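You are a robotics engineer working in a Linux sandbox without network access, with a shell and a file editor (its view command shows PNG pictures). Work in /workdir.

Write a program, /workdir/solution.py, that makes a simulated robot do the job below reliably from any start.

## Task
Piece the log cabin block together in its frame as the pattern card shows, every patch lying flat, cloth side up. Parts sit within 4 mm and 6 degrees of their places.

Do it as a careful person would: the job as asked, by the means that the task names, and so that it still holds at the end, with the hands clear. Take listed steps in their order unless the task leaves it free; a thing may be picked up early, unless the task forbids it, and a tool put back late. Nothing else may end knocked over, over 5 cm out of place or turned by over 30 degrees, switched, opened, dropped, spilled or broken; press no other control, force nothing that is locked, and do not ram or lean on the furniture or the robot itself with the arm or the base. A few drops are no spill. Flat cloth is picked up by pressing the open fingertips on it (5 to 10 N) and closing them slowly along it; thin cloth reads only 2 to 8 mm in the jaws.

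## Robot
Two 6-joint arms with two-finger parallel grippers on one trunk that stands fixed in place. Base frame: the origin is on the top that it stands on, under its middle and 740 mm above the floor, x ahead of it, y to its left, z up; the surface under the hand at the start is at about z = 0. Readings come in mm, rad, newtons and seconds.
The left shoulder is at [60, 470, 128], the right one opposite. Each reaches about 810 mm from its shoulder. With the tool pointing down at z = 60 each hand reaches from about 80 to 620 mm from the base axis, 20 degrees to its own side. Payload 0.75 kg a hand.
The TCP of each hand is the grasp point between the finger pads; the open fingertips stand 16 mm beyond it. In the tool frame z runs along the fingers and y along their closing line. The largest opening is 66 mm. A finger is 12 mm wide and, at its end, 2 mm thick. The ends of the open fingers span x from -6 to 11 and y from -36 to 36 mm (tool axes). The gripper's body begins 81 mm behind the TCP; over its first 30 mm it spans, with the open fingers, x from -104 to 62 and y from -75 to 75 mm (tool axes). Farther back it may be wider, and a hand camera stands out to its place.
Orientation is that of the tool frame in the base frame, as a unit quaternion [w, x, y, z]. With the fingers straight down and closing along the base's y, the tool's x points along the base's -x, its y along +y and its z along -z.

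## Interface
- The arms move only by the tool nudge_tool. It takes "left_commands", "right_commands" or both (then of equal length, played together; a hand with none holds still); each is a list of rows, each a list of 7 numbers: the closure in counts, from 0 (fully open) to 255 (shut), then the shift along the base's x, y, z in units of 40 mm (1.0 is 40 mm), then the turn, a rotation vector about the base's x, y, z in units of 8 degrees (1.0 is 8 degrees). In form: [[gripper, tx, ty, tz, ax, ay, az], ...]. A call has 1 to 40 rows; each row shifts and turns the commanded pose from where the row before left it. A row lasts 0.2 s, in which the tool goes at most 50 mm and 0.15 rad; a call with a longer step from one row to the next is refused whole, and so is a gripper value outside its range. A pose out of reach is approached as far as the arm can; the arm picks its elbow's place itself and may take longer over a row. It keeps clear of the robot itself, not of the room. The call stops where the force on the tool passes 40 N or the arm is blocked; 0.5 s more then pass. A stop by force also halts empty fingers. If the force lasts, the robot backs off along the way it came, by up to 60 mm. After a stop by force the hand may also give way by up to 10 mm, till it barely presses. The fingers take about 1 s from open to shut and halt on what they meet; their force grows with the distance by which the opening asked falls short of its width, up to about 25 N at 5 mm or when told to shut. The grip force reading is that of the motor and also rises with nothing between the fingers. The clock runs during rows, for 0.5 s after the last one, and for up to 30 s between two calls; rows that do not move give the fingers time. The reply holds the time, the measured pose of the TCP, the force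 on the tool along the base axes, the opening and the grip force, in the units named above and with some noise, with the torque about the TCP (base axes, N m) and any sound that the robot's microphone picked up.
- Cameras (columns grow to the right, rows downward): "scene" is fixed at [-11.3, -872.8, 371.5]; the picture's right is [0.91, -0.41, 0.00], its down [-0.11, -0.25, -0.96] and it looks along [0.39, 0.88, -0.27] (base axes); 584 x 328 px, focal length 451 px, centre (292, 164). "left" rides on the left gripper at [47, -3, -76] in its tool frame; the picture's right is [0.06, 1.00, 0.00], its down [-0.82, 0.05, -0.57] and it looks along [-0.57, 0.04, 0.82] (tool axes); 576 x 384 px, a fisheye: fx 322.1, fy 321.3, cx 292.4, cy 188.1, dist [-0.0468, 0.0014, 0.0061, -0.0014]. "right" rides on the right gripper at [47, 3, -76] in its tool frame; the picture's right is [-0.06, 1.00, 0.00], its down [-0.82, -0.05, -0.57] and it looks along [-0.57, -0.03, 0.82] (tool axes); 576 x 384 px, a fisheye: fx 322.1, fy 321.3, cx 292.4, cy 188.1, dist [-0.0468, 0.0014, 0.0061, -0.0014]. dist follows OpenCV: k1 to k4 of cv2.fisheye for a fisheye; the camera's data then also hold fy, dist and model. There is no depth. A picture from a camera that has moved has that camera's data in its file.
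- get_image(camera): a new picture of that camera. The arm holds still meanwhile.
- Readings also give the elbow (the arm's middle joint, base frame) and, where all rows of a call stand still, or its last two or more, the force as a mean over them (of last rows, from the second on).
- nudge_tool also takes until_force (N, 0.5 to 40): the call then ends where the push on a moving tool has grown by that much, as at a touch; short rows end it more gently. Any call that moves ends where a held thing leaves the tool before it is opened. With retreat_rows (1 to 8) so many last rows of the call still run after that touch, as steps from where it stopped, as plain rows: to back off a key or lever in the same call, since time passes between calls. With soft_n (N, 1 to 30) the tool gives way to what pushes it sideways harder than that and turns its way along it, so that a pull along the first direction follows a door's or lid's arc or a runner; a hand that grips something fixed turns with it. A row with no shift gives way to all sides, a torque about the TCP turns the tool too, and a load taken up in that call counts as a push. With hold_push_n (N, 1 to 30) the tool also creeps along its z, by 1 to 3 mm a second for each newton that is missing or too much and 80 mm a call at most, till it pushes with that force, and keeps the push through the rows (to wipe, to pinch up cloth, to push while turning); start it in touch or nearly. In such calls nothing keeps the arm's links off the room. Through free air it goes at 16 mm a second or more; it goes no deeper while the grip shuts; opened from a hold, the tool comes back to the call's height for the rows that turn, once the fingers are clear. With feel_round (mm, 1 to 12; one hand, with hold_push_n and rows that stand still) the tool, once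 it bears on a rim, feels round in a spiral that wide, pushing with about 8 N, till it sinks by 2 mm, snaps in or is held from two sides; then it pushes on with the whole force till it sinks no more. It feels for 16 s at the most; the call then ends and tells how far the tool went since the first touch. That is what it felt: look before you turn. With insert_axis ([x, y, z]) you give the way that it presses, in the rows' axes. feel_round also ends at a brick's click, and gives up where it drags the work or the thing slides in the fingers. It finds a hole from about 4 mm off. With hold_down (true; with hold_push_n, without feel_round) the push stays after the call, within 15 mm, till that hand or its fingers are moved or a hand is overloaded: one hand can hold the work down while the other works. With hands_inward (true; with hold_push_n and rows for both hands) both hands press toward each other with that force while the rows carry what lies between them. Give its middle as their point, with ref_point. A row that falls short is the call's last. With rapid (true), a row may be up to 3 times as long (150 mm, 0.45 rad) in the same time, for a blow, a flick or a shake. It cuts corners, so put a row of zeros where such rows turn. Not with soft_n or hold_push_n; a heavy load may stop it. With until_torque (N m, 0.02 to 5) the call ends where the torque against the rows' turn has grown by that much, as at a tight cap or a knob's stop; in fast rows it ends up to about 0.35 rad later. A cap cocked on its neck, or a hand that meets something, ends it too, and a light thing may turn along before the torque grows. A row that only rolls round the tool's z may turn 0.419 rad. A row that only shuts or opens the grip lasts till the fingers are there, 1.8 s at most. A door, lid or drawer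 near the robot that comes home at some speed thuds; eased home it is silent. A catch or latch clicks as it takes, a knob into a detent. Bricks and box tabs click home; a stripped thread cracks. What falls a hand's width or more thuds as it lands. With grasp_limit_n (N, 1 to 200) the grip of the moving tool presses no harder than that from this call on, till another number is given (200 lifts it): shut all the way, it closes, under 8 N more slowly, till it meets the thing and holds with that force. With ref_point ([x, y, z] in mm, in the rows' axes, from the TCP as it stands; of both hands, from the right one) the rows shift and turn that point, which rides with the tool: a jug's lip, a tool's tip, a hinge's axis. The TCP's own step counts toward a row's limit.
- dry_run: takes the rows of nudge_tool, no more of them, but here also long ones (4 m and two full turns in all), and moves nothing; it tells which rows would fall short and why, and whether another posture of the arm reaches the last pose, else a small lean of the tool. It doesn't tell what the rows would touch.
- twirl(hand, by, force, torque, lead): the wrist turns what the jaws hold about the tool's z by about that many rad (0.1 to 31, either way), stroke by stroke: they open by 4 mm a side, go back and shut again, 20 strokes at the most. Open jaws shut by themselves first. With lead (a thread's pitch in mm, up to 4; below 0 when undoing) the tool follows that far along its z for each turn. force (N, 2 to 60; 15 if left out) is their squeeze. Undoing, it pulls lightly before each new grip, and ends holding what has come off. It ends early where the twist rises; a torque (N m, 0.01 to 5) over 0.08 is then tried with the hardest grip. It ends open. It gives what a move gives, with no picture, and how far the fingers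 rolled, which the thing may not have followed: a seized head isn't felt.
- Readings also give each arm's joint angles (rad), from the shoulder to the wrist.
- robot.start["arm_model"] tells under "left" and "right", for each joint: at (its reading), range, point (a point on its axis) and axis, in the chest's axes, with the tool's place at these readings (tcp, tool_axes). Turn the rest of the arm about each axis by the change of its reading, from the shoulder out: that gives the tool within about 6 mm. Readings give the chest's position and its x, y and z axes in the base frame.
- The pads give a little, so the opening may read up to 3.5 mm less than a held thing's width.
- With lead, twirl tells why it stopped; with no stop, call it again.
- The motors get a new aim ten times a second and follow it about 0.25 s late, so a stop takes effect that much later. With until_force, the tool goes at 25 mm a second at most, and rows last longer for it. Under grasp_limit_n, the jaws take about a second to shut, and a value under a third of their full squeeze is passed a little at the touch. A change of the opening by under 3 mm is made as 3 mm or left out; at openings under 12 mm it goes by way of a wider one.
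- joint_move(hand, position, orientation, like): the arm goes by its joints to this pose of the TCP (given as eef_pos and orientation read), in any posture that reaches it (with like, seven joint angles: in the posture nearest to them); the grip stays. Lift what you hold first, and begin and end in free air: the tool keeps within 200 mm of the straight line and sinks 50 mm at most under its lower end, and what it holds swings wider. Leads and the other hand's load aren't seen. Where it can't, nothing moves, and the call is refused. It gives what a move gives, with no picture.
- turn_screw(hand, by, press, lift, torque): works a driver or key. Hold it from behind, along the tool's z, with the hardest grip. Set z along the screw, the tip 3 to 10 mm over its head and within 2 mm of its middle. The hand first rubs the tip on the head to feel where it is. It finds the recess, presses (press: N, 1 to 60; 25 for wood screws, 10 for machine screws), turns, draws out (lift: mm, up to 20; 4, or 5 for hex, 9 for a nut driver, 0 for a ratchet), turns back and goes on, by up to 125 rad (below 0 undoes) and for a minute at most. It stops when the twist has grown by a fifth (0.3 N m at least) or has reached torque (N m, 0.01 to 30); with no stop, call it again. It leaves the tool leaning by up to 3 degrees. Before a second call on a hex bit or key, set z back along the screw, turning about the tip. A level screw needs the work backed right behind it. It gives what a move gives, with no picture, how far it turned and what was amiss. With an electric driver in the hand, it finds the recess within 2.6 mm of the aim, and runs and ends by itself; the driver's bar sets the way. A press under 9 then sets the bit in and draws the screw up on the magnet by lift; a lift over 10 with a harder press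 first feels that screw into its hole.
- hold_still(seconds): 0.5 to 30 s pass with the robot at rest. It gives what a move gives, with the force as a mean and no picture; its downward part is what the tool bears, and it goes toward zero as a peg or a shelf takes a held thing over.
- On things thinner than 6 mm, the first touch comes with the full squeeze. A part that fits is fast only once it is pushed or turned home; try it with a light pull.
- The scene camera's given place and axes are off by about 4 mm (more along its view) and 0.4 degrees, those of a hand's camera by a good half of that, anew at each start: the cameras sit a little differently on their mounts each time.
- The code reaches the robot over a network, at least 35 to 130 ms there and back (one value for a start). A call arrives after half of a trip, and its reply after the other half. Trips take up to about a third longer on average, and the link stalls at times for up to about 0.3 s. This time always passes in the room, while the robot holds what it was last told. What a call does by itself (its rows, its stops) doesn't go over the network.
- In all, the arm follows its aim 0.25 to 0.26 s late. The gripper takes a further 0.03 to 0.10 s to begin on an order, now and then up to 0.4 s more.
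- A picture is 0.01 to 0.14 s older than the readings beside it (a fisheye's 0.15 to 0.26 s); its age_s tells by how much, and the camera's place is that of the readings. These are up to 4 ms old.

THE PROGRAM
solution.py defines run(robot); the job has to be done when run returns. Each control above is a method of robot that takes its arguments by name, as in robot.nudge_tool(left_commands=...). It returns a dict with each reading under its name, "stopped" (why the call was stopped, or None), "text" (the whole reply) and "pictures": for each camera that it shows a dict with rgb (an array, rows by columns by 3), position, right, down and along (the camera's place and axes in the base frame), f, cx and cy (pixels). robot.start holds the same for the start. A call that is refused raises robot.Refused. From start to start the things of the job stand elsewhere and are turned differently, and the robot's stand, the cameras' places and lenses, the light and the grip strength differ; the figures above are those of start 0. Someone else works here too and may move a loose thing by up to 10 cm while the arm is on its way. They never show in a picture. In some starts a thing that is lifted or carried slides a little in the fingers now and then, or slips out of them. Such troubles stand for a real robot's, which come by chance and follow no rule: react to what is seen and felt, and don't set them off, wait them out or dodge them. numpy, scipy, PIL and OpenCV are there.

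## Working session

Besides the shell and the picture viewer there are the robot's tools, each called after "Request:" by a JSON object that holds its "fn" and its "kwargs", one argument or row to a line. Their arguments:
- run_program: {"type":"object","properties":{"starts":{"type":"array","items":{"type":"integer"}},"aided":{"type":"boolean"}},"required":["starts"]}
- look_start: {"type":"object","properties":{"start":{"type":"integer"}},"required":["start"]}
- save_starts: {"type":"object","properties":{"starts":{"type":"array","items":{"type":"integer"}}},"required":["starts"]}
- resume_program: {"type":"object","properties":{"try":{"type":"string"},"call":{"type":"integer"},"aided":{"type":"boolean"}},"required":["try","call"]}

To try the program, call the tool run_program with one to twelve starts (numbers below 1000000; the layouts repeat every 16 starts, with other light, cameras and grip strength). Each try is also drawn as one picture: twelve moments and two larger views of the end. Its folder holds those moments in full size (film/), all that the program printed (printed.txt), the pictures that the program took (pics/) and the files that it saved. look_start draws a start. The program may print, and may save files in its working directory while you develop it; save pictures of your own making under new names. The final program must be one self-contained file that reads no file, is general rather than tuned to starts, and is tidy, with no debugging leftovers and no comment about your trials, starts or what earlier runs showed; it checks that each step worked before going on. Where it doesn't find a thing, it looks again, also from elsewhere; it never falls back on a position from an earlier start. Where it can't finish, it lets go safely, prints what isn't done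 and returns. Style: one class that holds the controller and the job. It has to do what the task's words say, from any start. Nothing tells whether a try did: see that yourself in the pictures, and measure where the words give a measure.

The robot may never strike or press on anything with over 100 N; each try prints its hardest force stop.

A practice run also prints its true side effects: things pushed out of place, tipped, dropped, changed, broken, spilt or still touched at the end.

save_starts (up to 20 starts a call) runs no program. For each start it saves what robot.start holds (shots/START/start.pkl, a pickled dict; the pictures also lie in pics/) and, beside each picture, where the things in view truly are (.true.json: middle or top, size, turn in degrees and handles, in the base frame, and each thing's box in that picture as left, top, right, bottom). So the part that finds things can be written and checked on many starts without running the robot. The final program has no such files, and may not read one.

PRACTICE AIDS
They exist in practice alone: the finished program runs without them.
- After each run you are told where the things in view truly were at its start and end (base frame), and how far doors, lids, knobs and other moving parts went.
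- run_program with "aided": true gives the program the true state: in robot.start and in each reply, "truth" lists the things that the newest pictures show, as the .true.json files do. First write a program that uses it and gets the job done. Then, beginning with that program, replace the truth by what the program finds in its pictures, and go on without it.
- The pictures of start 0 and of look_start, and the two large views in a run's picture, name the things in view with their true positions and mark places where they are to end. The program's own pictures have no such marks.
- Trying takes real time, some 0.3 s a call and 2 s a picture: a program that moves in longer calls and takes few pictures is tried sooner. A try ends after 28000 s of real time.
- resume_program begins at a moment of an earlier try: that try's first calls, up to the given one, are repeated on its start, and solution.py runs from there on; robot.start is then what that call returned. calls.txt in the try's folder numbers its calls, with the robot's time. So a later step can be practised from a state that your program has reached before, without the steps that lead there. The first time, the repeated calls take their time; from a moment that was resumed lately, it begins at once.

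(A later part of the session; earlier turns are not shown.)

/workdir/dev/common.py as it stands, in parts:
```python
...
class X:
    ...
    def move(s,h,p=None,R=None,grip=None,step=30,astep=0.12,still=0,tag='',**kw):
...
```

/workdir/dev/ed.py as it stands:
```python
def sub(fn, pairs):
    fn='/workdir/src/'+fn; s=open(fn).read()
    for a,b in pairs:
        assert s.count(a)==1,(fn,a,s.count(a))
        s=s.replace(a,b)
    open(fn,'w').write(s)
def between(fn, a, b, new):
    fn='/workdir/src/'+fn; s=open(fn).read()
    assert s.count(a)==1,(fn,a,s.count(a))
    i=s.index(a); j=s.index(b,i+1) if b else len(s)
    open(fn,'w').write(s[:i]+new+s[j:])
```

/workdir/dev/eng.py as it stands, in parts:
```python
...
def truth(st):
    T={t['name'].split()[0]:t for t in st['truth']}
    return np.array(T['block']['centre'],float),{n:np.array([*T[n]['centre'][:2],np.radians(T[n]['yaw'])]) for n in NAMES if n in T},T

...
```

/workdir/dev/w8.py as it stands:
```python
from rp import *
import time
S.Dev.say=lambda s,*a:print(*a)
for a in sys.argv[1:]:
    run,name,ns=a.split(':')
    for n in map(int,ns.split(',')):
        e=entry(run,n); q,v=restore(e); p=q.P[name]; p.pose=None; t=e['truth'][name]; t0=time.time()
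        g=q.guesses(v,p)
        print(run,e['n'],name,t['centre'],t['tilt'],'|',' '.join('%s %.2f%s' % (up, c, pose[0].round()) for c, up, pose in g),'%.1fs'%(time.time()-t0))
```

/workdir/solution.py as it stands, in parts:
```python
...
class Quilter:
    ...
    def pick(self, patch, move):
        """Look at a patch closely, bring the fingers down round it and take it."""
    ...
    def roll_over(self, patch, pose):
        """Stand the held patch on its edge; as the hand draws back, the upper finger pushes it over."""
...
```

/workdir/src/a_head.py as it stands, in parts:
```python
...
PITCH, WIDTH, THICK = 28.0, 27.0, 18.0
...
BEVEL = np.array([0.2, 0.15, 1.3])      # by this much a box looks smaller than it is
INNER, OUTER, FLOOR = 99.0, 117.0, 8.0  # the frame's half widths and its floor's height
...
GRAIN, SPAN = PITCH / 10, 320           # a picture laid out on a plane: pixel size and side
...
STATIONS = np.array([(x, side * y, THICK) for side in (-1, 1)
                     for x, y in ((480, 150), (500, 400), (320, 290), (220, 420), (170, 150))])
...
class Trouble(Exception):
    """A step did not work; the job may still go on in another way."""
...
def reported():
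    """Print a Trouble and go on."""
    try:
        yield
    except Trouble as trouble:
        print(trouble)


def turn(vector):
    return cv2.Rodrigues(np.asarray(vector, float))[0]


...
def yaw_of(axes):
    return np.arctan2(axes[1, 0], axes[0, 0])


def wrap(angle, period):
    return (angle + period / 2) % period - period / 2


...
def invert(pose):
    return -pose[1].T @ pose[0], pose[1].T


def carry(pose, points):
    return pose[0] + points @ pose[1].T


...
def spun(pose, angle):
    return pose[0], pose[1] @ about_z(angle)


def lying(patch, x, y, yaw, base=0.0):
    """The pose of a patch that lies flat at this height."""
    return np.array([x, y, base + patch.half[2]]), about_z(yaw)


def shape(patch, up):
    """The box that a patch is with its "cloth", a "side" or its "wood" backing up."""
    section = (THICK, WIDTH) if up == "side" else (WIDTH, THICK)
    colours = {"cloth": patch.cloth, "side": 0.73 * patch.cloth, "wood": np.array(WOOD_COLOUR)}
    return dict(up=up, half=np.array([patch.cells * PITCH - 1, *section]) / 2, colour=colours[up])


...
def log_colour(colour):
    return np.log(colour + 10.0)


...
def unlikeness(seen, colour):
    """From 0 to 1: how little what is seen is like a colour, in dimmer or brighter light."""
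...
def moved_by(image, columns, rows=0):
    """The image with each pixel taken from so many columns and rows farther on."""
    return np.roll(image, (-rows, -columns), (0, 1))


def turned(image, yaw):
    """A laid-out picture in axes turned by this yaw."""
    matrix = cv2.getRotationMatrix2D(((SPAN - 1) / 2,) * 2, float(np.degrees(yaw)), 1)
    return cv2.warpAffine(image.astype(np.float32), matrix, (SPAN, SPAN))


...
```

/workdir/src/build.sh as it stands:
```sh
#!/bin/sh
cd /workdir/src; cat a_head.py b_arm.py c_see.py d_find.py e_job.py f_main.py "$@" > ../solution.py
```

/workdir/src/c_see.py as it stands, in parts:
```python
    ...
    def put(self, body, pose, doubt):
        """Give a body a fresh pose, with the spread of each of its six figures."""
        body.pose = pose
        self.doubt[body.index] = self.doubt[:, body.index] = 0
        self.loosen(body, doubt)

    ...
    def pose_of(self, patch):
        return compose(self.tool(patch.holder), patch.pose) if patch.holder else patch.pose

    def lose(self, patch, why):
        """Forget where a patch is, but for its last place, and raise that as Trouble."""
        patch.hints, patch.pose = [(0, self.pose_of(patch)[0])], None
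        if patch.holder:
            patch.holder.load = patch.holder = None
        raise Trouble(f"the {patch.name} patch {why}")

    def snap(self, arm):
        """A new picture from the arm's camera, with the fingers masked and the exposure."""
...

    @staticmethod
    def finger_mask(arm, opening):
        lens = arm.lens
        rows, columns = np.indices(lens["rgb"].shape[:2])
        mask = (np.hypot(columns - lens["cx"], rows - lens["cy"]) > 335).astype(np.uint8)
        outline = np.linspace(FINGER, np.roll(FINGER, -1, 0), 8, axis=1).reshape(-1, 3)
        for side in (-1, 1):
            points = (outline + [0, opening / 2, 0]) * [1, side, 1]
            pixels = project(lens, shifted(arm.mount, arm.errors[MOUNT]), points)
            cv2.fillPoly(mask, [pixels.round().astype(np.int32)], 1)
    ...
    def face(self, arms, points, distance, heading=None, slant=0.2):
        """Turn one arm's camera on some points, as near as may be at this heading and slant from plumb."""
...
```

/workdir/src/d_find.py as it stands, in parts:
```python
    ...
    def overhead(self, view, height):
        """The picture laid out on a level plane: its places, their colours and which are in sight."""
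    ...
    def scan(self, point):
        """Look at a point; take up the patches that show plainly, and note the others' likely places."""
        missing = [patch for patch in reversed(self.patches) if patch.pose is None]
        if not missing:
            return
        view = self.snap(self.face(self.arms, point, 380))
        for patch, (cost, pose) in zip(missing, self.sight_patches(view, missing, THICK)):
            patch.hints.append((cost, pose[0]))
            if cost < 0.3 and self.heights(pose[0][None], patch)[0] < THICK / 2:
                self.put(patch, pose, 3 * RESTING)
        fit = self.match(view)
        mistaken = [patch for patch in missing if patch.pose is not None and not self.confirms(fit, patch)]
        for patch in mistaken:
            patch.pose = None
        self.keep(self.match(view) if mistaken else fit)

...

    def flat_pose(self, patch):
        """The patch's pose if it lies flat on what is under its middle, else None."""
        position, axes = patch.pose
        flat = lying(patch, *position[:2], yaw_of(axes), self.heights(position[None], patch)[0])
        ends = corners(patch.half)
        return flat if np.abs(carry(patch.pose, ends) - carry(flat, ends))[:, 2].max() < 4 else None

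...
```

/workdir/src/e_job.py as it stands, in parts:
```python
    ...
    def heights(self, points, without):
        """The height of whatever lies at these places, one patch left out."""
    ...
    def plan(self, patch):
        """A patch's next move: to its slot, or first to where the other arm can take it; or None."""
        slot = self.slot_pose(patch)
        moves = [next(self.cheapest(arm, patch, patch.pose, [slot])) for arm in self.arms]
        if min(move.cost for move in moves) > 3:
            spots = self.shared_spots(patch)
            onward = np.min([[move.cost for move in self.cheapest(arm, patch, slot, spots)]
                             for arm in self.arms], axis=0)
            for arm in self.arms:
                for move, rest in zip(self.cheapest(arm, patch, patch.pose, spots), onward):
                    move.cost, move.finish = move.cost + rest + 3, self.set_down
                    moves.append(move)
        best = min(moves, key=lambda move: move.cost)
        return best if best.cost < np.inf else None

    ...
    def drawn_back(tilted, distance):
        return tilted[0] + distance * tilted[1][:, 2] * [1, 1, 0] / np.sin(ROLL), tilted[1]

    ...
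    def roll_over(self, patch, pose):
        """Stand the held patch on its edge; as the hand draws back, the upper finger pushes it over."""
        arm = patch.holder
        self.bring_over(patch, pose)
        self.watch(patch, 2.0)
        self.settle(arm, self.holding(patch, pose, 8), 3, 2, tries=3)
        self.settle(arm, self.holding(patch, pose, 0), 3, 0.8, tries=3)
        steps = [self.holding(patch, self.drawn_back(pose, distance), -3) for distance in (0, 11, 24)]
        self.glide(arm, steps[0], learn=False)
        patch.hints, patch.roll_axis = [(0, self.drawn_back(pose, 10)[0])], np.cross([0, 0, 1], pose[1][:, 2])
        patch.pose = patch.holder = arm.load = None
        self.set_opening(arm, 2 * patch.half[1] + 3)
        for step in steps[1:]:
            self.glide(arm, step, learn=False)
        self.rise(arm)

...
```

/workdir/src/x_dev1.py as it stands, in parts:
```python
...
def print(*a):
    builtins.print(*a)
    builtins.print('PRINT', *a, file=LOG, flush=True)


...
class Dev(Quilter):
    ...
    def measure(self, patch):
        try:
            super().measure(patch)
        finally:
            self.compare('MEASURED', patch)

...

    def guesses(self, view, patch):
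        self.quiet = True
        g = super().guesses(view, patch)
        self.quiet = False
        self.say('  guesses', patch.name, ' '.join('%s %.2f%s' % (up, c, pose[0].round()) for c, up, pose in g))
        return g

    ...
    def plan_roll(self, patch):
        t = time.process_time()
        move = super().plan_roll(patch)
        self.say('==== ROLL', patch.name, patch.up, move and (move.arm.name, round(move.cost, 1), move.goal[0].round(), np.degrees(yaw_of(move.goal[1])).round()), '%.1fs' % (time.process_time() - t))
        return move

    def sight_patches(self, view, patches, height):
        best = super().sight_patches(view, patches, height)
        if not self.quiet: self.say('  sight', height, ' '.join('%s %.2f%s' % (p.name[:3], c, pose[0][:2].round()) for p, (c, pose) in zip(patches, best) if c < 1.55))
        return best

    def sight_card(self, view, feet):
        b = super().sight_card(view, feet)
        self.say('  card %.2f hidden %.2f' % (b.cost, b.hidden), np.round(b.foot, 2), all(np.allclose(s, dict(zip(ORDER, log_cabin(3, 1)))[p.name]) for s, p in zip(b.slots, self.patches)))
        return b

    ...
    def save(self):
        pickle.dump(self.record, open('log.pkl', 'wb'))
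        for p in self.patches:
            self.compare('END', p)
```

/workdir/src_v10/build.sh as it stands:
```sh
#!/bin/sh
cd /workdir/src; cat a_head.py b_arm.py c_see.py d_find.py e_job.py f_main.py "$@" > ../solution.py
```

```bash
cd /workdir/dev; cat > w3.py <<'EOF'
from ed import *
between('d_find.py','    def sight_patches(','    def sight_card','''    def sight_patches(self, view, patches, height, bias=None):
        """For each patch, how unlike its top the likeliest place at this height is, and the pose."""
        places, colours, seen = self.overhead(view, height - BEVEL[2])
        seen = cv2.erode(seen.astype(np.uint8), cv2.getStructuringElement(cv2.MORPH_ELLIPSE, (11, 11))) > 0
        flanks = [round(patch.half[1] / GRAIN) for patch in patches]
        wrong = np.zeros((len(patches), SPAN, SPAN), np.float32)
        if seen.any():
            taken = self.taken(view, places[seen], cv2.blur(colours, (6, 6))[seen])
            for i, (patch, flank) in enumerate(zip(patches, flanks)):
                inner = cv2.blur(colours, (2 * flank - 4,) * 2)[seen]
                wrong[i, seen] = 2 * np.maximum(unlikeness(inner, patch.colour * view.table), taken)
            wrong[:, seen] += bias(places[seen]) if bias else 0
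        best = [(np.inf, None)] * len(patches)
        for yaw in np.radians(range(0, 180, 4)):
            image, visible, steps = turned(colours, yaw), turned(seen, yaw) > 0.99, []
            for band, across in (((9, 1), (0, 1)), ((1, 7), (1, 0))):
                mean = log_colour(cv2.blur(image, band))
                step = moved_by(mean, *across) - moved_by(mean, *np.negative(across))
                steps.append(np.sqrt(np.einsum("ijc,ijc->ij", step, step)))
            for i, (patch, flank) in enumerate(zip(patches, flanks)):
                due = float(np.clip(0.5 * np.linalg.norm(np.log(patch.colour)), 0.06, 0.12))
                side, end = (cv2.exp(step / -due) for step in steps)
                cells = turned(wrong[i], yaw) + 0.6 * (moved_by(side, 0, flank) + moved_by(side, 0, -flank))
                cells[~visible] = 1.5
                middles = range(5 - 5 * patch.cells, 5 * patch.cells, 10)
                cost = sum(moved_by(cells, middle) for middle in middles) / patch.cells
                for middle, outward in ((middles[0], -5), (middles[-1], 5)):
                    cost += moved_by(np.where(visible, 0.5 * moved_by(end, outward), 0.4), middle)
                if cost.min() < best[i][0]:
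                    x, y, _ = turned(places, yaw).reshape(-1, 3)[cost.argmin()]
                    best[i] = cost.min(), lying(patch, x, y, yaw, max(0, height - 2 * patch.half[2]))
        return best

''')
between('d_find.py','    def guesses(','    def flat_pose','''    def guesses(self, view, patch, point, ruled_out=()):
        """For each way up, the likeliest first: how unlike the patch the best place near a point is, and the pose."""
        def bias(places):
            cost = np.hypot(*(places - point)[:, :2].T) / 500
            for pose in ruled_out:
                cost += (np.abs(carry(invert(pose), places))[:, :2] < (patch.half[0] + 5, 12)).all(1)
            return cost

        def afloat(form, pose):
            under = self.heights(carry(pose, np.outer(np.linspace(-1, 1, 15), form.half * [1, 0, 0])), patch)
            return abs(pose[0][2] - form.half[2] - max(under[7], (under[:7].max() + under[8:].max()) / 2))

        forms = [SimpleNamespace(cells=patch.cells, **shape(patch, up)) for up in ("cloth", "side", "wood")]
        sightings = [self.sight_patches(view, forms, base + THICK, bias) for base in (0, FLOOR, 17, FLOOR + THICK)]
        guesses = [min((SimpleNamespace(cost=cost + 0.04 * max(0, afloat(form, pose) - 3), up=form.up, pose=pose)
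                        for cost, pose in options), key=by_cost) for form, *options in zip(forms, *sightings)]
        return sorted(guesses, key=by_cost)

    def identify(self, patch, point, heading):
        """Look closely at what may be a patch, and try each way up that it seems to lie."""
        view = self.snap(self.face(self.arms, point, 200 + patch.half[0], heading))
        for guess in self.guesses(view, patch, point):
            if guess.cost < 1.3 and patch.pose is None:
                vars(patch).update(shape(patch, guess.up))
                self.put(patch, spun(guess.pose, np.pi * (guess.pose[1][:, 0] @ patch.roll_axis < 0)), 0)
                with reported():
                    self.measure(patch)
        return patch.pose is not None

    def find(self, patch):
        """Search for a patch where it was or seemed to be, then all over the table, and from other sides."""
        hints = [(hint.place, 320, 1.6) for hint in sorted(patch.hints, key=by_cost)[:3]]
        for veer, limit in ((0.0, 0.9), (2.1, 1.4), (-2.1, 1.4)):
            ruled_out = []
            for point, distance, most in hints + [(station, 380, limit) for station in STATIONS]:
                view = self.snap(self.face(self.arms, point, distance, veer or None))
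                for _ in range(3):
                    guess = self.guesses(view, patch, point, ruled_out)[0]
                    if guess.cost > most:
                        break
                    if self.identify(patch, guess.pose[0], wrap(yaw_of(guess.pose[1]), np.pi) + veer):
                        return
                    ruled_out.append(guess.pose)
        patch.tries += 8
        raise Trouble(f"the {patch.name} patch is not found")

''')
sub('d_find.py',[('patch.hints.append((cost, pose[0]))','patch.hints.append(SimpleNamespace(cost=cost, place=pose[0]))')])
sub('c_see.py',[('''        patch.hints, patch.pose = [(0, self.pose_of(patch)[0])], None
        if patch.holder:
            patch.holder.load = patch.holder = None
        raise Trouble(f"the {patch.name} patch {why}")
''','''        self.forget(patch, self.pose_of(patch)[0])
        raise Trouble(f"the {patch.name} patch {why}")
'''),('''    def lose(self, patch, why):
        """Forget where a patch is, but for its last place, and raise that as Trouble."""
''','''    @staticmethod
    def forget(patch, place):
        """All that is known of a patch now is that it should lie near this place."""
        patch.hints, patch.pose = [SimpleNamespace(cost=0, place=place)], None
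        if patch.holder:
            patch.holder.load = patch.holder = None

    def lose(self, patch, why):
''')])
sub('e_job.py',[('''        patch.hints, patch.roll_axis = [(0, self.drawn_back(pose, 10)[0])], np.cross([0, 0, 1], pose[1][:, 2])
        patch.pose = patch.holder = arm.load = None
''','''        patch.roll_axis = np.cross([0, 0, 1], pose[1][:, 2])
        self.forget(patch, self.drawn_back(pose, 10)[0])
'''),('best = min(moves, key=lambda move: move.cost)','best = min(moves, key=by_cost)')])
sub('a_head.py',[('''def turn(vector):''','''def by_cost(option):
    return option.cost


def turn(vector):''')])
sub('x_dev1.py',[('''    def guesses(self, view, patch):
        self.quiet = True
        g = super().guesses(view, patch)''','''    def guesses(self, view, patch, *a):
        self.quiet = True
        g = super().guesses(view, patch, *a)'''),("(up, c, pose[0].round()) for c, up, pose in g","(x.up, x.cost, x.pose[0].round()) for x in g"),
('''    def sight_patches(self, view, patches, height):
        best = super().sight_patches(view, patches, height)''','''    def sight_patches(self, view, patches, height, *a):
        best = super().sight_patches(view, patches, height, *a)''')])
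EOF
python3 w3.py; sed -i "s/g=q.guesses(v,p)/g=q.guesses(v,p,np.array(t['centre'])+[20,20,0])/; s/(up, c, pose\[0\].round()) for c, up, pose in g/(x.up,x.cost,x.pose[0].round()) for x in g/" w8.py; python3 w8.py 12.5:red:190,192 12.5:black:222,224,257,281,283 12.5:white:338,340,367,392 12.1:cream:105,107,138,140 12.6:pink:319,321,380 10.0:brown:79,81,83,85,87 13.8:pink:307 13.6:black:50
```

```text
12.5 190 red [243.0, 263.0, 14.0] 90 | side 0.29[253. 263.  14.] wood 0.82[393.  90.  17.] cloth 1.08[253. 268.   9.] 1.6s
12.5 192 red [243.0, 263.0, 14.0] 90 | side 0.13[256. 268.  14.] wood 0.75[245. 258.   9.] cloth 1.12[254. 266.   9.] 1.6s
12.5 222 black [234.0, 246.0, 14.0] 90 | side 0.26[237. 247.  14.] cloth 1.02[239. 245.   9.] wood 1.14[386.  51.  26.] 1.7s
12.5 224 black [234.0, 246.0, 14.0] 90 | side 0.21[240. 244.  14.] cloth 0.97[238. 246.   9.] wood 1.14[247. 253.   9.] 1.7s
12.5 257 black [230.0, 249.0, 9.0] 180 | wood 0.54[234. 246.   9.] cloth 1.78[38. 26.  9.] side 1.78[51. 16. 14.] 1.6s
12.5 281 black [233.0, 248.0, 14.0] 90 | side 0.20[241. 251.  14.] cloth 0.80[245. 250.   9.] wood 1.05[375.  30.  26.] 1.7s
12.5 283 black [233.0, 248.0, 14.0] 90 | side 0.19[242. 250.  14.] cloth 0.82[244. 251.   9.] wood 1.13[232. 244.   9.] 1.8s
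12.5 338 white [296.0, -177.0, 14.0] 90 | side 0.52[ 299. -178.   14.] wood 0.84[358. -85.  26.] cloth 1.08[ 299. -175.    9.] 1.6s
12.5 340 white [296.0, -177.0, 14.0] 90 | side 0.54[ 299. -177.   14.] wood 0.88[240. -45.  26.] cloth 1.28[ 299. -174.    9.] 1.6s
12.5 367 white [291.0, -184.0, 9.0] 180 | wood 0.58[ 294. -187.    9.] side 1.30[ 532. -122.   14.] cloth 1.73[ 532. -122.    9.] 1.7s
12.5 392 white [294.0, -195.0, 9.0] 180 | wood 0.59[ 296. -194.    9.] side 1.39[ 531. -122.   14.] cloth 1.76[ 296. -194.    9.] 1.7s
12.1 105 cream [234.0, -509.0, 14.0] 90 | side 0.22[ 246. -509.   14.] cloth 0.65[ 247. -507.    9.] wood 0.83[ 530. -457.   26.] 1.8s
12.1 107 cream [234.0, -509.0, 14.0] 90 | side 0.18[ 243. -510.   14.] wood 0.77[ 283. -204.   26.] cloth 0.95[ 242. -509.    9.] 1.6s
12.1 138 cream [239.0, -506.0, 13.0] 157 | side 0.52[ 230. -502.   14.] wood 0.52[ 247. -510.    9.] cloth 1.11[ 247. -510.    9.] 1.7s
12.1 140 cream [239.0, -506.0, 13.0] 157 | wood 0.32[ 247. -508.    9.] side 0.56[ 160. -414.   14.] cloth 1.15[ 246. -509.    9.] 1.7s
12.6 319 pink [343.0, 372.0, 14.0] 90 | cloth 0.71[355. 365.   9.] side 0.71[355. 368.  14.] wood 1.29[384.   6.  26.] 1.6s
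12.6 321 pink [343.0, 372.0, 14.0] 90 | side 0.54[354. 367.  14.] cloth 0.80[353. 370.   9.] wood 1.36[278. 227.  26.] 1.5s
12.6 380 pink [333.0, 386.0, 9.0] 180 | wood 0.58[344. 382.   9.] cloth 1.71[344. 382.   9.] side 1.94[345. 380.  14.] 1.6s
10.0 79 brown [288.0, -364.0, 9.0] 180 | wood 0.64[ 288. -355.    9.] side 1.69[250. -48.  30.] cloth 1.76[ 289. -362.    9.] 1.6s
10.0 81 brown [288.0, -364.0, 9.0] 180 | wood 1.14[ 290. -345.    9.] side 1.35[ 296. -325.   14.] cloth 1.37[ 289. -340.    9.] 1.8s
10.0 83 brown [288.0, -364.0, 9.0] 180 | wood 0.37[ 292. -359.    9.] side 0.98[ 293. -344.   14.] cloth 1.69[ 293. -344.    9.] 1.8s
10.0 85 brown [288.0, -364.0, 9.0] 180 | wood 1.28[ 378. -109.   26.] side 1.58[ 396. -135.   30.] cloth 1.87[ 380. -115.   26.] 1.9s
10.0 87 brown [288.0, -364.0, 9.0] 180 | wood 0.58[ 287. -361.    9.] side 1.76[ 289. -347.   14.] cloth 1.84[0. 0. 9.] 1.8s
13.8 307 pink [332.0, 404.0, 9.0] 0 | cloth 0.25[337. 406.   9.] side 0.92[341. 410.  14.] wood 1.28[353. 426.   9.] 1.7s
13.6 50 black [302.0, 88.0, 9.0] 0 | cloth 0.19[310.  84.   9.] side 0.59[305.  80.  14.] wood 1.07[349.   2.  26.] 1.8s
```

```bash
cd /workdir/src; cat > x_run5.py <<'EOF'


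class Flip(Dev):
    flipped = False

    def sew(self):
        if not self.flipped:
            self.flipped = True
            P = {p.name: p for p in self.patches}
            k = int(abs(self.robot.truth['red']['centre'][0])) % 5
            for name in [['beige', 'red'], ['cream', 'black'], ['white', 'brown'], ['yellow', 'beige'], ['orange', 'cream']][k]:
                with reported():
                    p = P[name]
                    move = self.plan_roll(p)
                    self.pick(p, move)
                    self.roll_over(p, move.goal)
                    self.find(p)
        super().sew()


def run(robot):
    q = Flip(robot)
    try:
        q.run()
    except Exception:
        print(traceback.format_exc())
    finally:
        q.save()
EOF
./build.sh x_dev1.py x_run5.py; python3 -m pyflakes ../solution.py 2>/dev/null | head
```

```text
(no output)
```

Request:
{"fn": "run_program", "kwargs": {
  "starts": [1,3,6],
  "aided": true
}}

```text
start 1: the program ran to its end; ended at 1935 s after 877 calls; force stops 1, the hardest at 45 N; side effects: none; picture: runs/016_start1/film.png
truly, at the start (base frame, mm): red patch square middle [397.0, 136.0, 9.0], turned -163.0 degrees; cream patch square middle [248.0, -490.0, 9.0], turned 178.0 degrees; yellow patch strip middle [477.0, 89.0, 9.0], turned -42.0 degrees; green patch strip middle [329.0, -507.0, 9.0], turned -2.0 degrees; teal patch strip middle [449.0, -271.0, 9.0], turned 76.0 degrees; pink patch strip middle [384.0, 367.0, 9.0], turned 5.0 degrees; white patch strip middle [298.0, -247.0, 9.0], turned -3.0 degrees; blue patch strip middle [240.0, 196.0, 9.0], turned 133.0 degrees; purple patch strip middle [213.0, 335.0, 9.0], turned -29.0 degrees; orange patch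 strip middle [511.0, -489.0, 9.0], turned -105.0 degrees; beige patch strip middle [430.0, 248.0, 9.0], turned -14.0 degrees; brown patch strip middle [276.0, -348.0, 9.0], turned -14.0 degrees; black patch strip middle [261.0, 63.0, 9.0], turned -3.0 degrees; block frame middle [360.0, -95.0, 9.0], turned -90.0 degrees; pattern card middle [675.0, -101.0, 133.0], turned -94.0 degrees
truly, at the end (base frame, mm): red patch square middle [397.0, 136.0, 9.0], turned -163.0 degrees; cream patch square middle [248.0, -490.0, 9.0], turned 178.0 degrees; yellow patch strip middle [477.0, 89.0, 9.0], turned -42.0 degrees; green patch strip middle [329.0, -507.0, 9.0], turned -2.0 degrees; teal patch strip middle [449.0, -271.0, 9.0], turned 76.0 degrees; pink patch strip middle [384.0, 367.0, 9.0], turned 5.0 degrees; white patch strip middle [249.0, -263.0, 9.0], turned -4.0 degrees; blue patch strip middle [341.0, 179.0, 14.0], turned 0.0 degrees; purple patch strip middle [303.0, -94.0, 17.0], turned 90.0 degrees; orange patch strip middle [368.0, -184.0, 22.0], turned 180.0 degrees; beige patch strip middle [430.0, -90.0, 31.0], turned -96.0 degrees; brown patch strip middle [373.0, -9.0, 22.0], turned 180.0 degrees; black patch strip middle [276.0, -95.0, 17.0], turned -90.0 degrees; block frame middle [361.0, -94.0, 9.0], turned -90.0 degrees; pattern card middle [675.0, -101.0, 133.0], turned -94.0 degrees
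arm stopped in row 2 (right hand): the force on the tool passed its limit at 45 N (the readings are from after the stop); the commanded pose is now the measured one
the beige patch slipped out of the fingers
the beige patch is not where it should be
the beige patch is not where it should be
the fingers do not get down round the beige patch
the beige patch is not where it was
the beige patch is not where it should be
the beige patch is not where it should be
the beige patch is not where it should be
the beige patch measures 0.0 mm between the fingers
the beige patch is not where it should be
the beige patch is not where it was
the beige patch is not where it should be
the beige patch is not where it was
the beige patch is not where it should be
the beige patch is not where it should be
the beige patch is not where it should be
the beige patch is not where it was
the beige patch is not where it should be
the beige patch is not where it was
the beige patch is not where it should be
the orange patch is not where it should be
the orange patch is not where it was
the orange patch is not where it was
the orange patch is not where it was
the orange patch is not where it was
the orange patch is not where it was
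the orange patch is not where it was
the orange patch is not where it was
the orange patch is not where it was
the orange patch is not where it was
the orange patch is not where it was
the orange patch is not where it was
the blue patch is not where it should be
the blue patch is not where it should be
the blue patch is not where it should be
the blue patch is not where it should be
the blue patch is not where it should be
Traceback (most recent call last):
  File "solution.py", line 1735, in run
    q.run()
    ~~~~~^^
  File "solution.py", line 1536, in run
    self.sew()
    ~~~~~~~~^^
  File "solution.py", line 1729, in sew
    super().sew()
    ~~~~~~~~~~~^^
  File "solution.py", line 1510, in sew
    self.advance(todo[0])
    ~~~~~~~~~~~~^^^^^^^^^
  File "solution.py", line 1498, in advance
    self.measure(patch)
    ~~~~~~~~~~~~^^^^^^^
  File "solution.py", line 1632, in measure
    super().measure(patch)
    ~~~~~~~~~~~~~~~^^^^^^^
  File "solution.py", line 1110, in measure
    self.loosen(patch, self.freedom(patch))
    ~~~~~~~~~~~^^^^^^^^^^^^^^^^^^^^^^^^^^^^
  File "solution.py", line 637, in loosen
    spread = np.kron(np.eye(2), body.pose[1]) * doubt
                                ~~~~~~~~~^^^
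TypeError: 'NoneType' object is not subscriptable

start 3: the program ran to its end; ended at 240 s after 104 calls; force stops 0; side effects: none; picture: runs/016_start3/film.png
truly, at the start (base frame, mm): red patch square middle [494.0, 200.0, 9.0], turned 127.0 degrees; cream patch square middle [520.0, -125.0, 9.0], turned -100.0 degrees; yellow patch strip middle [474.0, 410.0, 9.0], turned -58.0 degrees; green patch strip middle [616.0, -313.0, 9.0], turned -59.0 degrees; teal patch strip middle [516.0, -241.0, 9.0], turned 92.0 degrees; pink patch strip middle [158.0, 53.0, 9.0], turned 84.0 degrees; white patch strip middle [114.0, -55.0, 9.0], turned -164.0 degrees; blue patch strip middle [150.0, 286.0, 9.0], turned 99.0 degrees; purple patch strip middle [313.0, 432.0, 9.0], turned -93.0 degrees; orange patch strip middle [334.0, -378.0, 9.0], turned 177.0 degrees; beige patch strip middle [438.0, 281.0, 9.0], turned 12.0 degrees; brown patch strip middle [396.0, -254.0, 9.0], turned -66.0 degrees; black patch strip middle [338.0, 191.0, 9.0], turned 2.0 degrees; block frame middle [360.0, 5.0, 9.0], turned -90.0 degrees; pattern card middle [655.0, -23.0, 133.0], turned -92.0 degrees
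truly, at the end (base frame, mm): red patch square middle [494.0, 200.0, 9.0], turned 127.0 degrees; cream patch square middle [520.0, -125.0, 9.0], turned -100.0 degrees; yellow patch strip middle [474.0, 410.0, 9.0], turned -58.0 degrees; green patch strip middle [616.0, -313.0, 9.0], turned -59.0 degrees; teal patch strip middle [516.0, -241.0, 9.0], turned 92.0 degrees; pink patch strip middle [158.0, 53.0, 9.0], turned 84.0 degrees; white patch strip middle [114.0, -55.0, 9.0], turned -164.0 degrees; blue patch strip middle [150.0, 286.0, 9.0], turned 99.0 degrees; purple patch strip middle [313.0, 432.0, 9.0], turned -93.0 degrees; orange patch strip middle [342.0, -371.0, 14.0], turned -150.0 degrees; beige patch strip middle [438.0, 281.0, 9.0], turned 12.0 degrees; brown patch strip middle [396.0, -254.0, 9.0], turned -66.0 degrees; black patch strip middle [338.0, 191.0, 9.0], turned 2.0 degrees; block frame middle [360.0, 5.0, 9.0], turned -90.0 degrees; pattern card middle [655.0, -23.0, 133.0], turned -92.0 degrees
Traceback (most recent call last):
  File "solution.py", line 1735, in run
    q.run()
    ~~~~~^^
  File "solution.py", line 1536, in run
    self.sew()
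    ~~~~~~~~^^
  File "solution.py", line 1726, in sew
    self.pick(p, move)
    ~~~~~~~~~^^^^^^^^^
  File "solution.py", line 1308, in pick
    arm = move.arm
          ^^^^^^^^
AttributeError: 'NoneType' object has no attribute 'arm'

start 6: the program ran to its end; ended at 443 s after 218 calls; force stops 0; side effects: none; picture: runs/016_start6/film.png
truly, at the start (base frame, mm): red patch square middle [203.0, 210.0, 9.0], turned 79.0 degrees; cream patch square middle [223.0, -501.0, 9.0], turned 148.0 degrees; yellow patch strip middle [551.0, 283.0, 9.0], turned -79.0 degrees; green patch strip middle [558.0, -345.0, 9.0], turned -168.0 degrees; teal patch strip middle [384.0, -400.0, 9.0], turned 124.0 degrees; pink patch strip middle [318.0, 358.0, 9.0], turned 62.0 degrees; white patch strip middle [237.0, -381.0, 9.0], turned 172.0 degrees; blue patch strip middle [151.0, 296.0, 9.0], turned 130.0 degrees; purple patch strip middle [455.0, 371.0, 9.0], turned 17.0 degrees; orange patch strip middle [309.0, -260.0, 9.0], turned -3.0 degrees; beige patch strip middle [354.0, 196.0, 9.0], turned -177.0 degrees; brown patch strip middle [407.0, -311.0, 9.0], turned 2.0 degrees; black patch strip middle [231.0, 93.0, 9.0], turned -23.0 degrees; block frame middle [360.0, -95.0, 9.0], turned -90.0 degrees; pattern card middle [637.0, -49.0, 133.0], turned -102.0 degrees
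truly, at the end (base frame, mm): red patch square middle [203.0, 210.0, 9.0], turned 79.0 degrees; cream patch square middle [223.0, -501.0, 9.0], turned 148.0 degrees; yellow patch strip middle [498.0, 262.0, 14.0], turned -32.0 degrees; green patch strip middle [558.0, -345.0, 9.0], turned -168.0 degrees; teal patch strip middle [384.0, -400.0, 9.0], turned 124.0 degrees; pink patch strip middle [318.0, 358.0, 9.0], turned 62.0 degrees; white patch strip middle [237.0, -381.0, 9.0], turned 172.0 degrees; blue patch strip middle [151.0, 296.0, 9.0], turned 130.0 degrees; purple patch strip middle [455.0, 371.0, 9.0], turned 17.0 degrees; orange patch strip middle [309.0, -260.0, 9.0], turned -3.0 degrees; beige patch strip middle [344.0, 190.0, 9.0], turned 121.0 degrees; brown patch strip middle [373.0, -10.0, 17.0], turned -180.0 degrees; black patch strip middle [275.0, -94.0, 17.0], turned -90.0 degrees; block frame middle [360.0, -95.0, 9.0], turned -90.0 degrees; pattern card middle [637.0, -49.0, 133.0], turned -102.0 degrees
the yellow patch is not where it should be
the beige patch is not where it should be
Traceback (most recent call last):
  File "solution.py", line 1735, in run
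    q.run()
    ~~~~~^^
  File "solution.py", line 1536, in run
    self.sew()
    ~~~~~~~~^^
  File "solution.py", line 1729, in sew
    super().sew()
    ~~~~~~~~~~~^^
  File "solution.py", line 1510, in sew
    self.advance(todo[0])
    ~~~~~~~~~~~~^^^^^^^^^
  File "solution.py", line 1498, in advance
    self.measure(patch)
    ~~~~~~~~~~~~^^^^^^^
  File "solution.py", line 1632, in measure
    super().measure(patch)
    ~~~~~~~~~~~~~~~^^^^^^^
  File "solution.py", line 1110, in measure
    self.loosen(patch, self.freedom(patch))
    ~~~~~~~~~~~^^^^^^^^^^^^^^^^^^^^^^^^^^^^
  File "solution.py", line 637, in loosen
    spread = np.kron(np.eye(2), body.pose[1]) * doubt
                                ~~~~~~~~~^^^
TypeError: 'NoneType' object is not subscriptable
```

```bash
cd /workdir; grep -v "  travel\|  sight" runs/016_start1/say.txt | sed -E "s/ (bla|bro|bei|ora|pur|blu|whi|pin|tea|gre|yel|cre|red):[-0-9]{4}/&/g; s/dcam \[[^]]*\] \[[^]]*\] //" | awk '/ROLL/{f=1} f' | grep -n "" | grep -v "match\|settle True" | sed -n 1,95p | cut -c1-210
```

```text
1:[120 #50] ==== ROLL white cloth ('right', np.float64(0.7), array([ 450., -376.,   16.]), np.float64(30.0)) 0.8s
4:PRINT the white patch is not where it was
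5:[132 #55] ==== ROLL brown cloth ('right', np.float64(0.1), array([ 300., -376.,   16.]), np.float64(30.0)) 0.8s
11:[149 #67] WATCH brown cloth est [ 298.5 -376.7   72. ] yaw 29.5 tilt 52.1 held [ 1.9 -0.1 16.8] | true [293.0, -376.0, 72.0] 29.0 tilt 52 err [ 5.5 -0.7 -0. ]
13:[154 #71]   settle False (1.4 0.3 5.1|6) (1.7 0.6 4.8|6) (1.8 0.8 4.2|4)
14:STOP stopped in row 2 (right hand): the force on the tool passed its limit at 45 N (the readings are from after the stop); the commanded pose is now the measured one
15:PRINT the right arm stopped in row 2 (right hand): the force on the tool passed its limit at 45 N (the readings are from after the stop); the commanded pose is now the measured one
18:[169 #80] ==== black right cost 0.3 lay lean -5 [ 5.35  0.   16.47] 46.0 [282. -96.  17.] 0.5s
24:[186 #90] WATCH black cloth est [283.8 -96.9  64.6] yaw 90.0 tilt 0.7 held [ 4.9 -0.  16.8] | true [278.0, -95.0, 62.0] -90.0 tilt 0 err [ 5.8 -1.9  2.6]
27:[188 #92] WATCH black cloth est [284.4 -97.5  37.8] yaw 90.1 tilt 0.1 held [ 4.5  0.1 17.1] | true [278.0, -96.0, 36.0] -90.0 tilt 1 err [ 6.4 -1.5  1.8]
29:[192 #95]   glide [-1.3 -1.1 -0.4] [-1.  1.  4.] [-1.8, -3.5, -1.1]
30:[193 #96]   glide [-0.4 -2.  -0.8] [-5.  2.  4.] [-2.2, -5.4, 0.4]
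31:[194 #97]   glide [-0.  -0.6  2.2] [-4.  2. -1.] [2.0, 4.0, -0.1]
35:[204 #105] MEASURED black cloth est [281.3 -96.5  17.2] yaw 90.3 tilt 0.0 off [-1.  -0.6] | true [275.0, -95.0, 17.0] -90.0 tilt 0 err [ 6.3 -1.5  0.2]
38:[216 #109] MEASURED brown cloth est [ 166.3 -139.4    9. ] yaw 59.9 tilt 0.0 | true [160.0, -137.0, 9.0] 60.0 tilt 0 err [ 6.3 -2.4  0. ]
39:[216 #109] ==== brown right cost 0.1 lay lean 0 [ 4.   0.  16.7] 46.0 [380. -12.  17.] 0.3s
45:[237 #120] WATCH brown cloth est [380.  -15.1  65. ] yaw 180.0 tilt 0.4 held [ 3.7  0.  15.1] | true [373.0, -14.0, 64.0] -180.0 tilt 0 err [ 7.  -1.1  1. ]
48:[239 #122] WATCH brown cloth est [384.  -14.1  41. ] yaw 179.9 tilt 0.2 held [ 3.5  0.  15.1] | true [377.0, -13.0, 40.0] 180.0 tilt 0 err [ 7.  -1.1  1. ]
50:[245 #128]   glide [-1.5  1.8  0.6] [0. 0. 6.] [4.9, 4.7, 0.2]
51:[246 #129]   glide [2.2 0.7 2.2] [ 5. -7. -3.] [4.2, 6.4, -1.0]
52:[247 #130]   glide [ 2.4 -0.   0.8] [ 0. -3. -2.] [-2.9, -3.8, -0.3]
57:[267 #140] MEASURED brown cloth est [380.1 -11.4  17.2] yaw 179.8 tilt 0.0 off [-0.3  0.5] | true [374.0, -9.0, 17.0] 180.0 tilt 0 err [ 6.1 -2.4  0.2]
58:[267 #140] ==== beige left cost 3.0 set_down lean 0 [ 4.   0.  16.7] 46.0 [166.  20.   9.] 1.5s
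67:[301 #158] MEASURED beige cloth est [166.3  19.6   9. ] yaw -89.9 tilt 0.0 | true [160.0, 21.0, 9.0] -90.0 tilt 0 err [ 6.3 -1.4 -0. ]
68:[301 #158] ==== beige right cost 0.0 lay lean 0 [ 4.   0.  16.7] 46.0 [ 450. -110.   17.] 0.5s
73:STOP stopped in row 17 (right hand): the held thing left the tool; the commanded pose is now the measured one
74:PRINT the beige patch slipped out of the fingers
75:[328 #171]   guesses beige side 0.59[ 451. -110.   22.] cloth 0.61[413. -89.  35.] wood 0.69[415. -90.  35.]
76:[336 #173]   guesses beige wood 0.36[ 449. -111.   17.] cloth 0.38[ 449. -111.   17.] side 0.49[ 452. -117.   22.]
81:[358 #180] MEASURED beige unknown {'name': 'beige patch strip', 'centre': [406.0, -90.0, 27.0], 'size': [167.0, 27.0, 18.0], 'yaw': -84.0, 'tilt': 7, 'foot_top_z': [8.0, 46.0]}
82:PRINT the beige patch is not where it should be
85:[364 #183]   BELIED beige cloth
88:[378 #187]   BELIED beige cloth
89:[378 #187] MEASURED beige unknown {'name': 'beige patch strip', 'centre': [406.0, -90.0, 27.0], 'size': [167.0, 27.0, 18.0], 'yaw': -84.0, 'tilt': 7, 'foot_top_z': [8.0, 46.0]}
90:PRINT the beige patch is not where it should be
95:[398 #194] MEASURED beige side est [ 448.9 -117.4   17.1] yaw 87.0 tilt 12.3 off [-1.3 -7.6] | true [406.0, -90.0, 27.0] -84.0 tilt 7 err [ 42.9 -27.4  -9.9]
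96:[398 #194] FOUND beige side est [ 448.9 -117.4   17.1] yaw 87.0 tilt 12.3 off [-1.3 -7.6] | true [406.0, -90.0, 27.0] -84.0 tilt 7 err [ 42.9 -27.4  -9.9]
97:[398 #194] ==== ROLL beige side ('right', np.float64(1.5), array([ 350., -313.,   15.]), np.float64(60.0)) 0.8s
101:[409 #203]   settle False (0.4 0.5 3.3|1) (0.4 0.6 3.2|1) (1.4 0.8 3.4|0) (2.3 0.8 3.1|-3)
102:[409 #203]   settle False 
103:PRINT the fingers do not get down round the beige patch
107:[424 #209]   BELIED beige side
109:[430 #211] MEASURED beige side est [ 447.6 -117.9   16.6] yaw 88.9 tilt 14.3 off [-2.6 -8.2] | true [405.0, -91.0, 27.0] -84.0 tilt 7 err [ 42.6 -26.9 -10.4]
110:[430 #211] ==== ROLL beige side ('right', np.float64(2.5), array([ 350., -313.,   15.]), np.float64(60.0)) 0.8s
113:PRINT the beige patch is not where it was
114:[445 #218]   guesses beige side 0.58[ 451. -109.   22.] cloth 0.63[409. -86.  35.] wood 0.73[ 451. -106.   17.]
115:[456 #220]   guesses beige wood 0.35[ 450. -111.   17.] cloth 0.39[ 450. -111.   17.] side 0.56[ 450. -117.   22.]
119:[472 #225] MEASURED beige wood est [ 450.3 -109.7    4.5] yaw 89.5 tilt 3.3 off [0.1 0.1] | true [405.0, -91.0, 27.0] -84.0 tilt 7 err [ 45.3 -18.7 -22.5]
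120:[472 #225] FOUND beige wood est [ 450.3 -109.7    4.5] yaw 89.5 tilt 3.3 off [0.1 0.1] | true [405.0, -91.0, 27.0] -84.0 tilt 7 err [ 45.3 -18.7 -22.5]
121:[472 #225] ==== ROLL beige wood None 0.8s
122:[472 #225] DRAG beige [ 450.83 -109.76   13.45] [12.  0.]
125:[479 #230]   glide [ 0.6  0.2 -1.6] [-2. -1. -2.] [0.5, 0.7, 1.7]
126:[480 #231]   glide [-11.4   2.8  -1. ] [-17.  24.   7.] [-17.4, -11.9, 4.7]
127:[482 #232]   glide [1.5 0.8 0.9] [ 4. -2.  2.] [0.6, 0.8, -1.9]
131:[494 #238] MEASURED beige wood est [ 455.8 -107.7   -0.2] yaw 87.7 tilt 1.7 off [5.5 2.2] | true [405.0, -91.0, 27.0] -84.0 tilt 7 err [ 50.8 -16.7 -27.2]
132:[494 #238] ==== ROLL beige wood None 0.8s
133:[494 #238] DRAG beige [ 455.9  -107.87    8.84] [12.  0.]
136:[502 #243]   glide [0.6 0.6 2.4] [ 3. -0. -0.] [-1.1, -1.9, 12.8]
137:[503 #244]   glide [-14.7   5.1   2.7] [-15.  22.   7.] [-19.1, -14.7, 9.9]
138:[504 #245]   glide [-0.8 -1.1  2.5] [ 3. -1. -0.] [0.3, -1.0, -1.9]
143:[525 #253] MEASURED beige unknown {'name': 'beige patch strip', 'centre': [404.0, -91.0, 27.0], 'size': [167.0, 27.0, 18.0], 'yaw': -84.0, 'tilt': 7, 'foot_top_z': [8.0, 46.0]}
144:PRINT the beige patch is not where it should be
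145:[528 #255]   guesses beige cloth 0.61[ 330. -109.   17.] wood 0.67[412. -90.  35.] side 0.68[ 316. -110.   22.]
146:[534 #257]   guesses beige cloth 0.66[ 326. -105.   17.] side 0.69[ 309. -112.   22.] wood 0.72[ 326. -105.   17.]
151:[560 #265] MEASURED beige unknown {'name': 'beige patch strip', 'centre': [404.0, -91.0, 27.0], 'size': [167.0, 27.0, 18.0], 'yaw': -84.0, 'tilt': 7, 'foot_top_z': [8.0, 46.0]}
152:PRINT the beige patch is not where it should be
157:[585 #273] MEASURED beige unknown {'name': 'beige patch strip', 'centre': [404.0, -91.0, 27.0], 'size': [167.0, 27.0, 18.0], 'yaw': -84.0, 'tilt': 7, 'foot_top_z': [8.0, 46.0]}
158:PRINT the beige patch is not where it should be
163:[609 #281] MEASURED beige wood est [ 325.4 -108.8   11.2] yaw 87.5 tilt 4.6 | true [404.0, -91.0, 27.0] -84.0 tilt 7 err [-78.6 -17.8 -15.8]
164:[609 #281] FOUND beige wood est [ 325.4 -108.8   11.2] yaw 87.5 tilt 4.6 | true [404.0, -91.0, 27.0] -84.0 tilt 7 err [-78.6 -17.8 -15.8]
165:[609 #281] ==== ROLL beige wood ('right', np.float64(0.8), array([ 300., -313.,   16.]), np.float64(30.0)) 1.0s
170:PRINT the beige patch measures 0.0 mm between the fingers
171:[624 #292]   guesses beige cloth 0.59[ 336. -112.   26.] wood 0.61[ 328. -109.   17.] side 0.67[ 314. -110.   22.]
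172:[635 #294]   guesses beige cloth 0.38[ 327. -108.   17.] wood 0.58[ 327. -108.   17.] side 0.65[ 310. -108.   22.]
175:[644 #297]   BELIED beige cloth
177:[649 #299]   BELIED beige cloth
179:[660 #302] MEASURED beige unknown {'name': 'beige patch strip', 'centre': [403.0, -91.0, 27.0], 'size': [167.0, 27.0, 18.0], 'yaw': -84.0, 'tilt': 7, 'foot_top_z': [8.0, 46.0]}
180:PRINT the beige patch is not where it should be
184:[672 #307] MEASURED beige wood est [ 324.9 -106.2   11.8] yaw 87.5 tilt 10.1 | true [403.0, -91.0, 27.0] -84.0 tilt 7 err [-78.1 -15.2 -15.2]
185:[672 #307] FOUND beige wood est [ 324.9 -106.2   11.8] yaw 87.5 tilt 10.1 | true [403.0, -91.0, 27.0] -84.0 tilt 7 err [-78.1 -15.2 -15.2]
186:[672 #307] ==== ROLL beige wood ('right', np.float64(1.5), array([ 300., -313.,   16.]), np.float64(30.0)) 1.0s
189:PRINT the beige patch is not where it was
190:[683 #314]   guesses beige cloth 0.59[ 334. -113.   17.] wood 0.70[ 334. -113.   17.] side 0.74[ 311. -111.   22.]
191:[694 #316]   guesses beige cloth 0.38[ 326. -108.   17.] wood 0.57[ 326. -108.   17.] side 0.63[ 309. -107.   22.]
195:[709 #321]   BELIED beige cloth
197:[719 #324]   BELIED beige cloth
198:[719 #324] MEASURED beige unknown {'name': 'beige patch strip', 'centre': [403.0, -91.0, 27.0], 'size': [167.0, 27.0, 18.0], 'yaw': -84.0, 'tilt': 7, 'foot_top_z': [8.0, 46.0]}
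199:PRINT the beige patch is not where it should be
204:[742 #332] MEASURED beige wood est [ 325.1 -105.4   14.9] yaw 86.3 tilt 6.8 | true [403.0, -91.0, 27.0] -84.0 tilt 7 err [-77.9 -14.4 -12.1]
205:[742 #332] FOUND beige wood est [ 325.1 -105.4   14.9] yaw 86.3 tilt 6.8 | true [403.0, -91.0, 27.0] -84.0 tilt 7 err [-77.9 -14.4 -12.1]
206:[742 #332] ==== ROLL beige wood ('right', np.float64(0.7), array([ 300., -313.,   16.]), np.float64(30.0)) 1.6s
209:PRINT the beige patch is not where it was
210:[759 #339]   guesses beige cloth 0.47[ 329. -108.   17.] side 0.61[ 311. -110.   22.] wood 0.67[ 327. -113.   17.]
211:[764 #341]   guesses beige side 0.58[ 310. -111.   22.] cloth 0.66[ 327. -104.   17.] wood 0.74[ 327. -104.   17.]
216:[790 #349] MEASURED beige side est [ 310.8 -108.7   10.2] yaw 93.7 tilt 12.0 | true [403.0, -91.0, 27.0] -84.0 tilt 7 err [-92.2 -17.7 -16.8]
```

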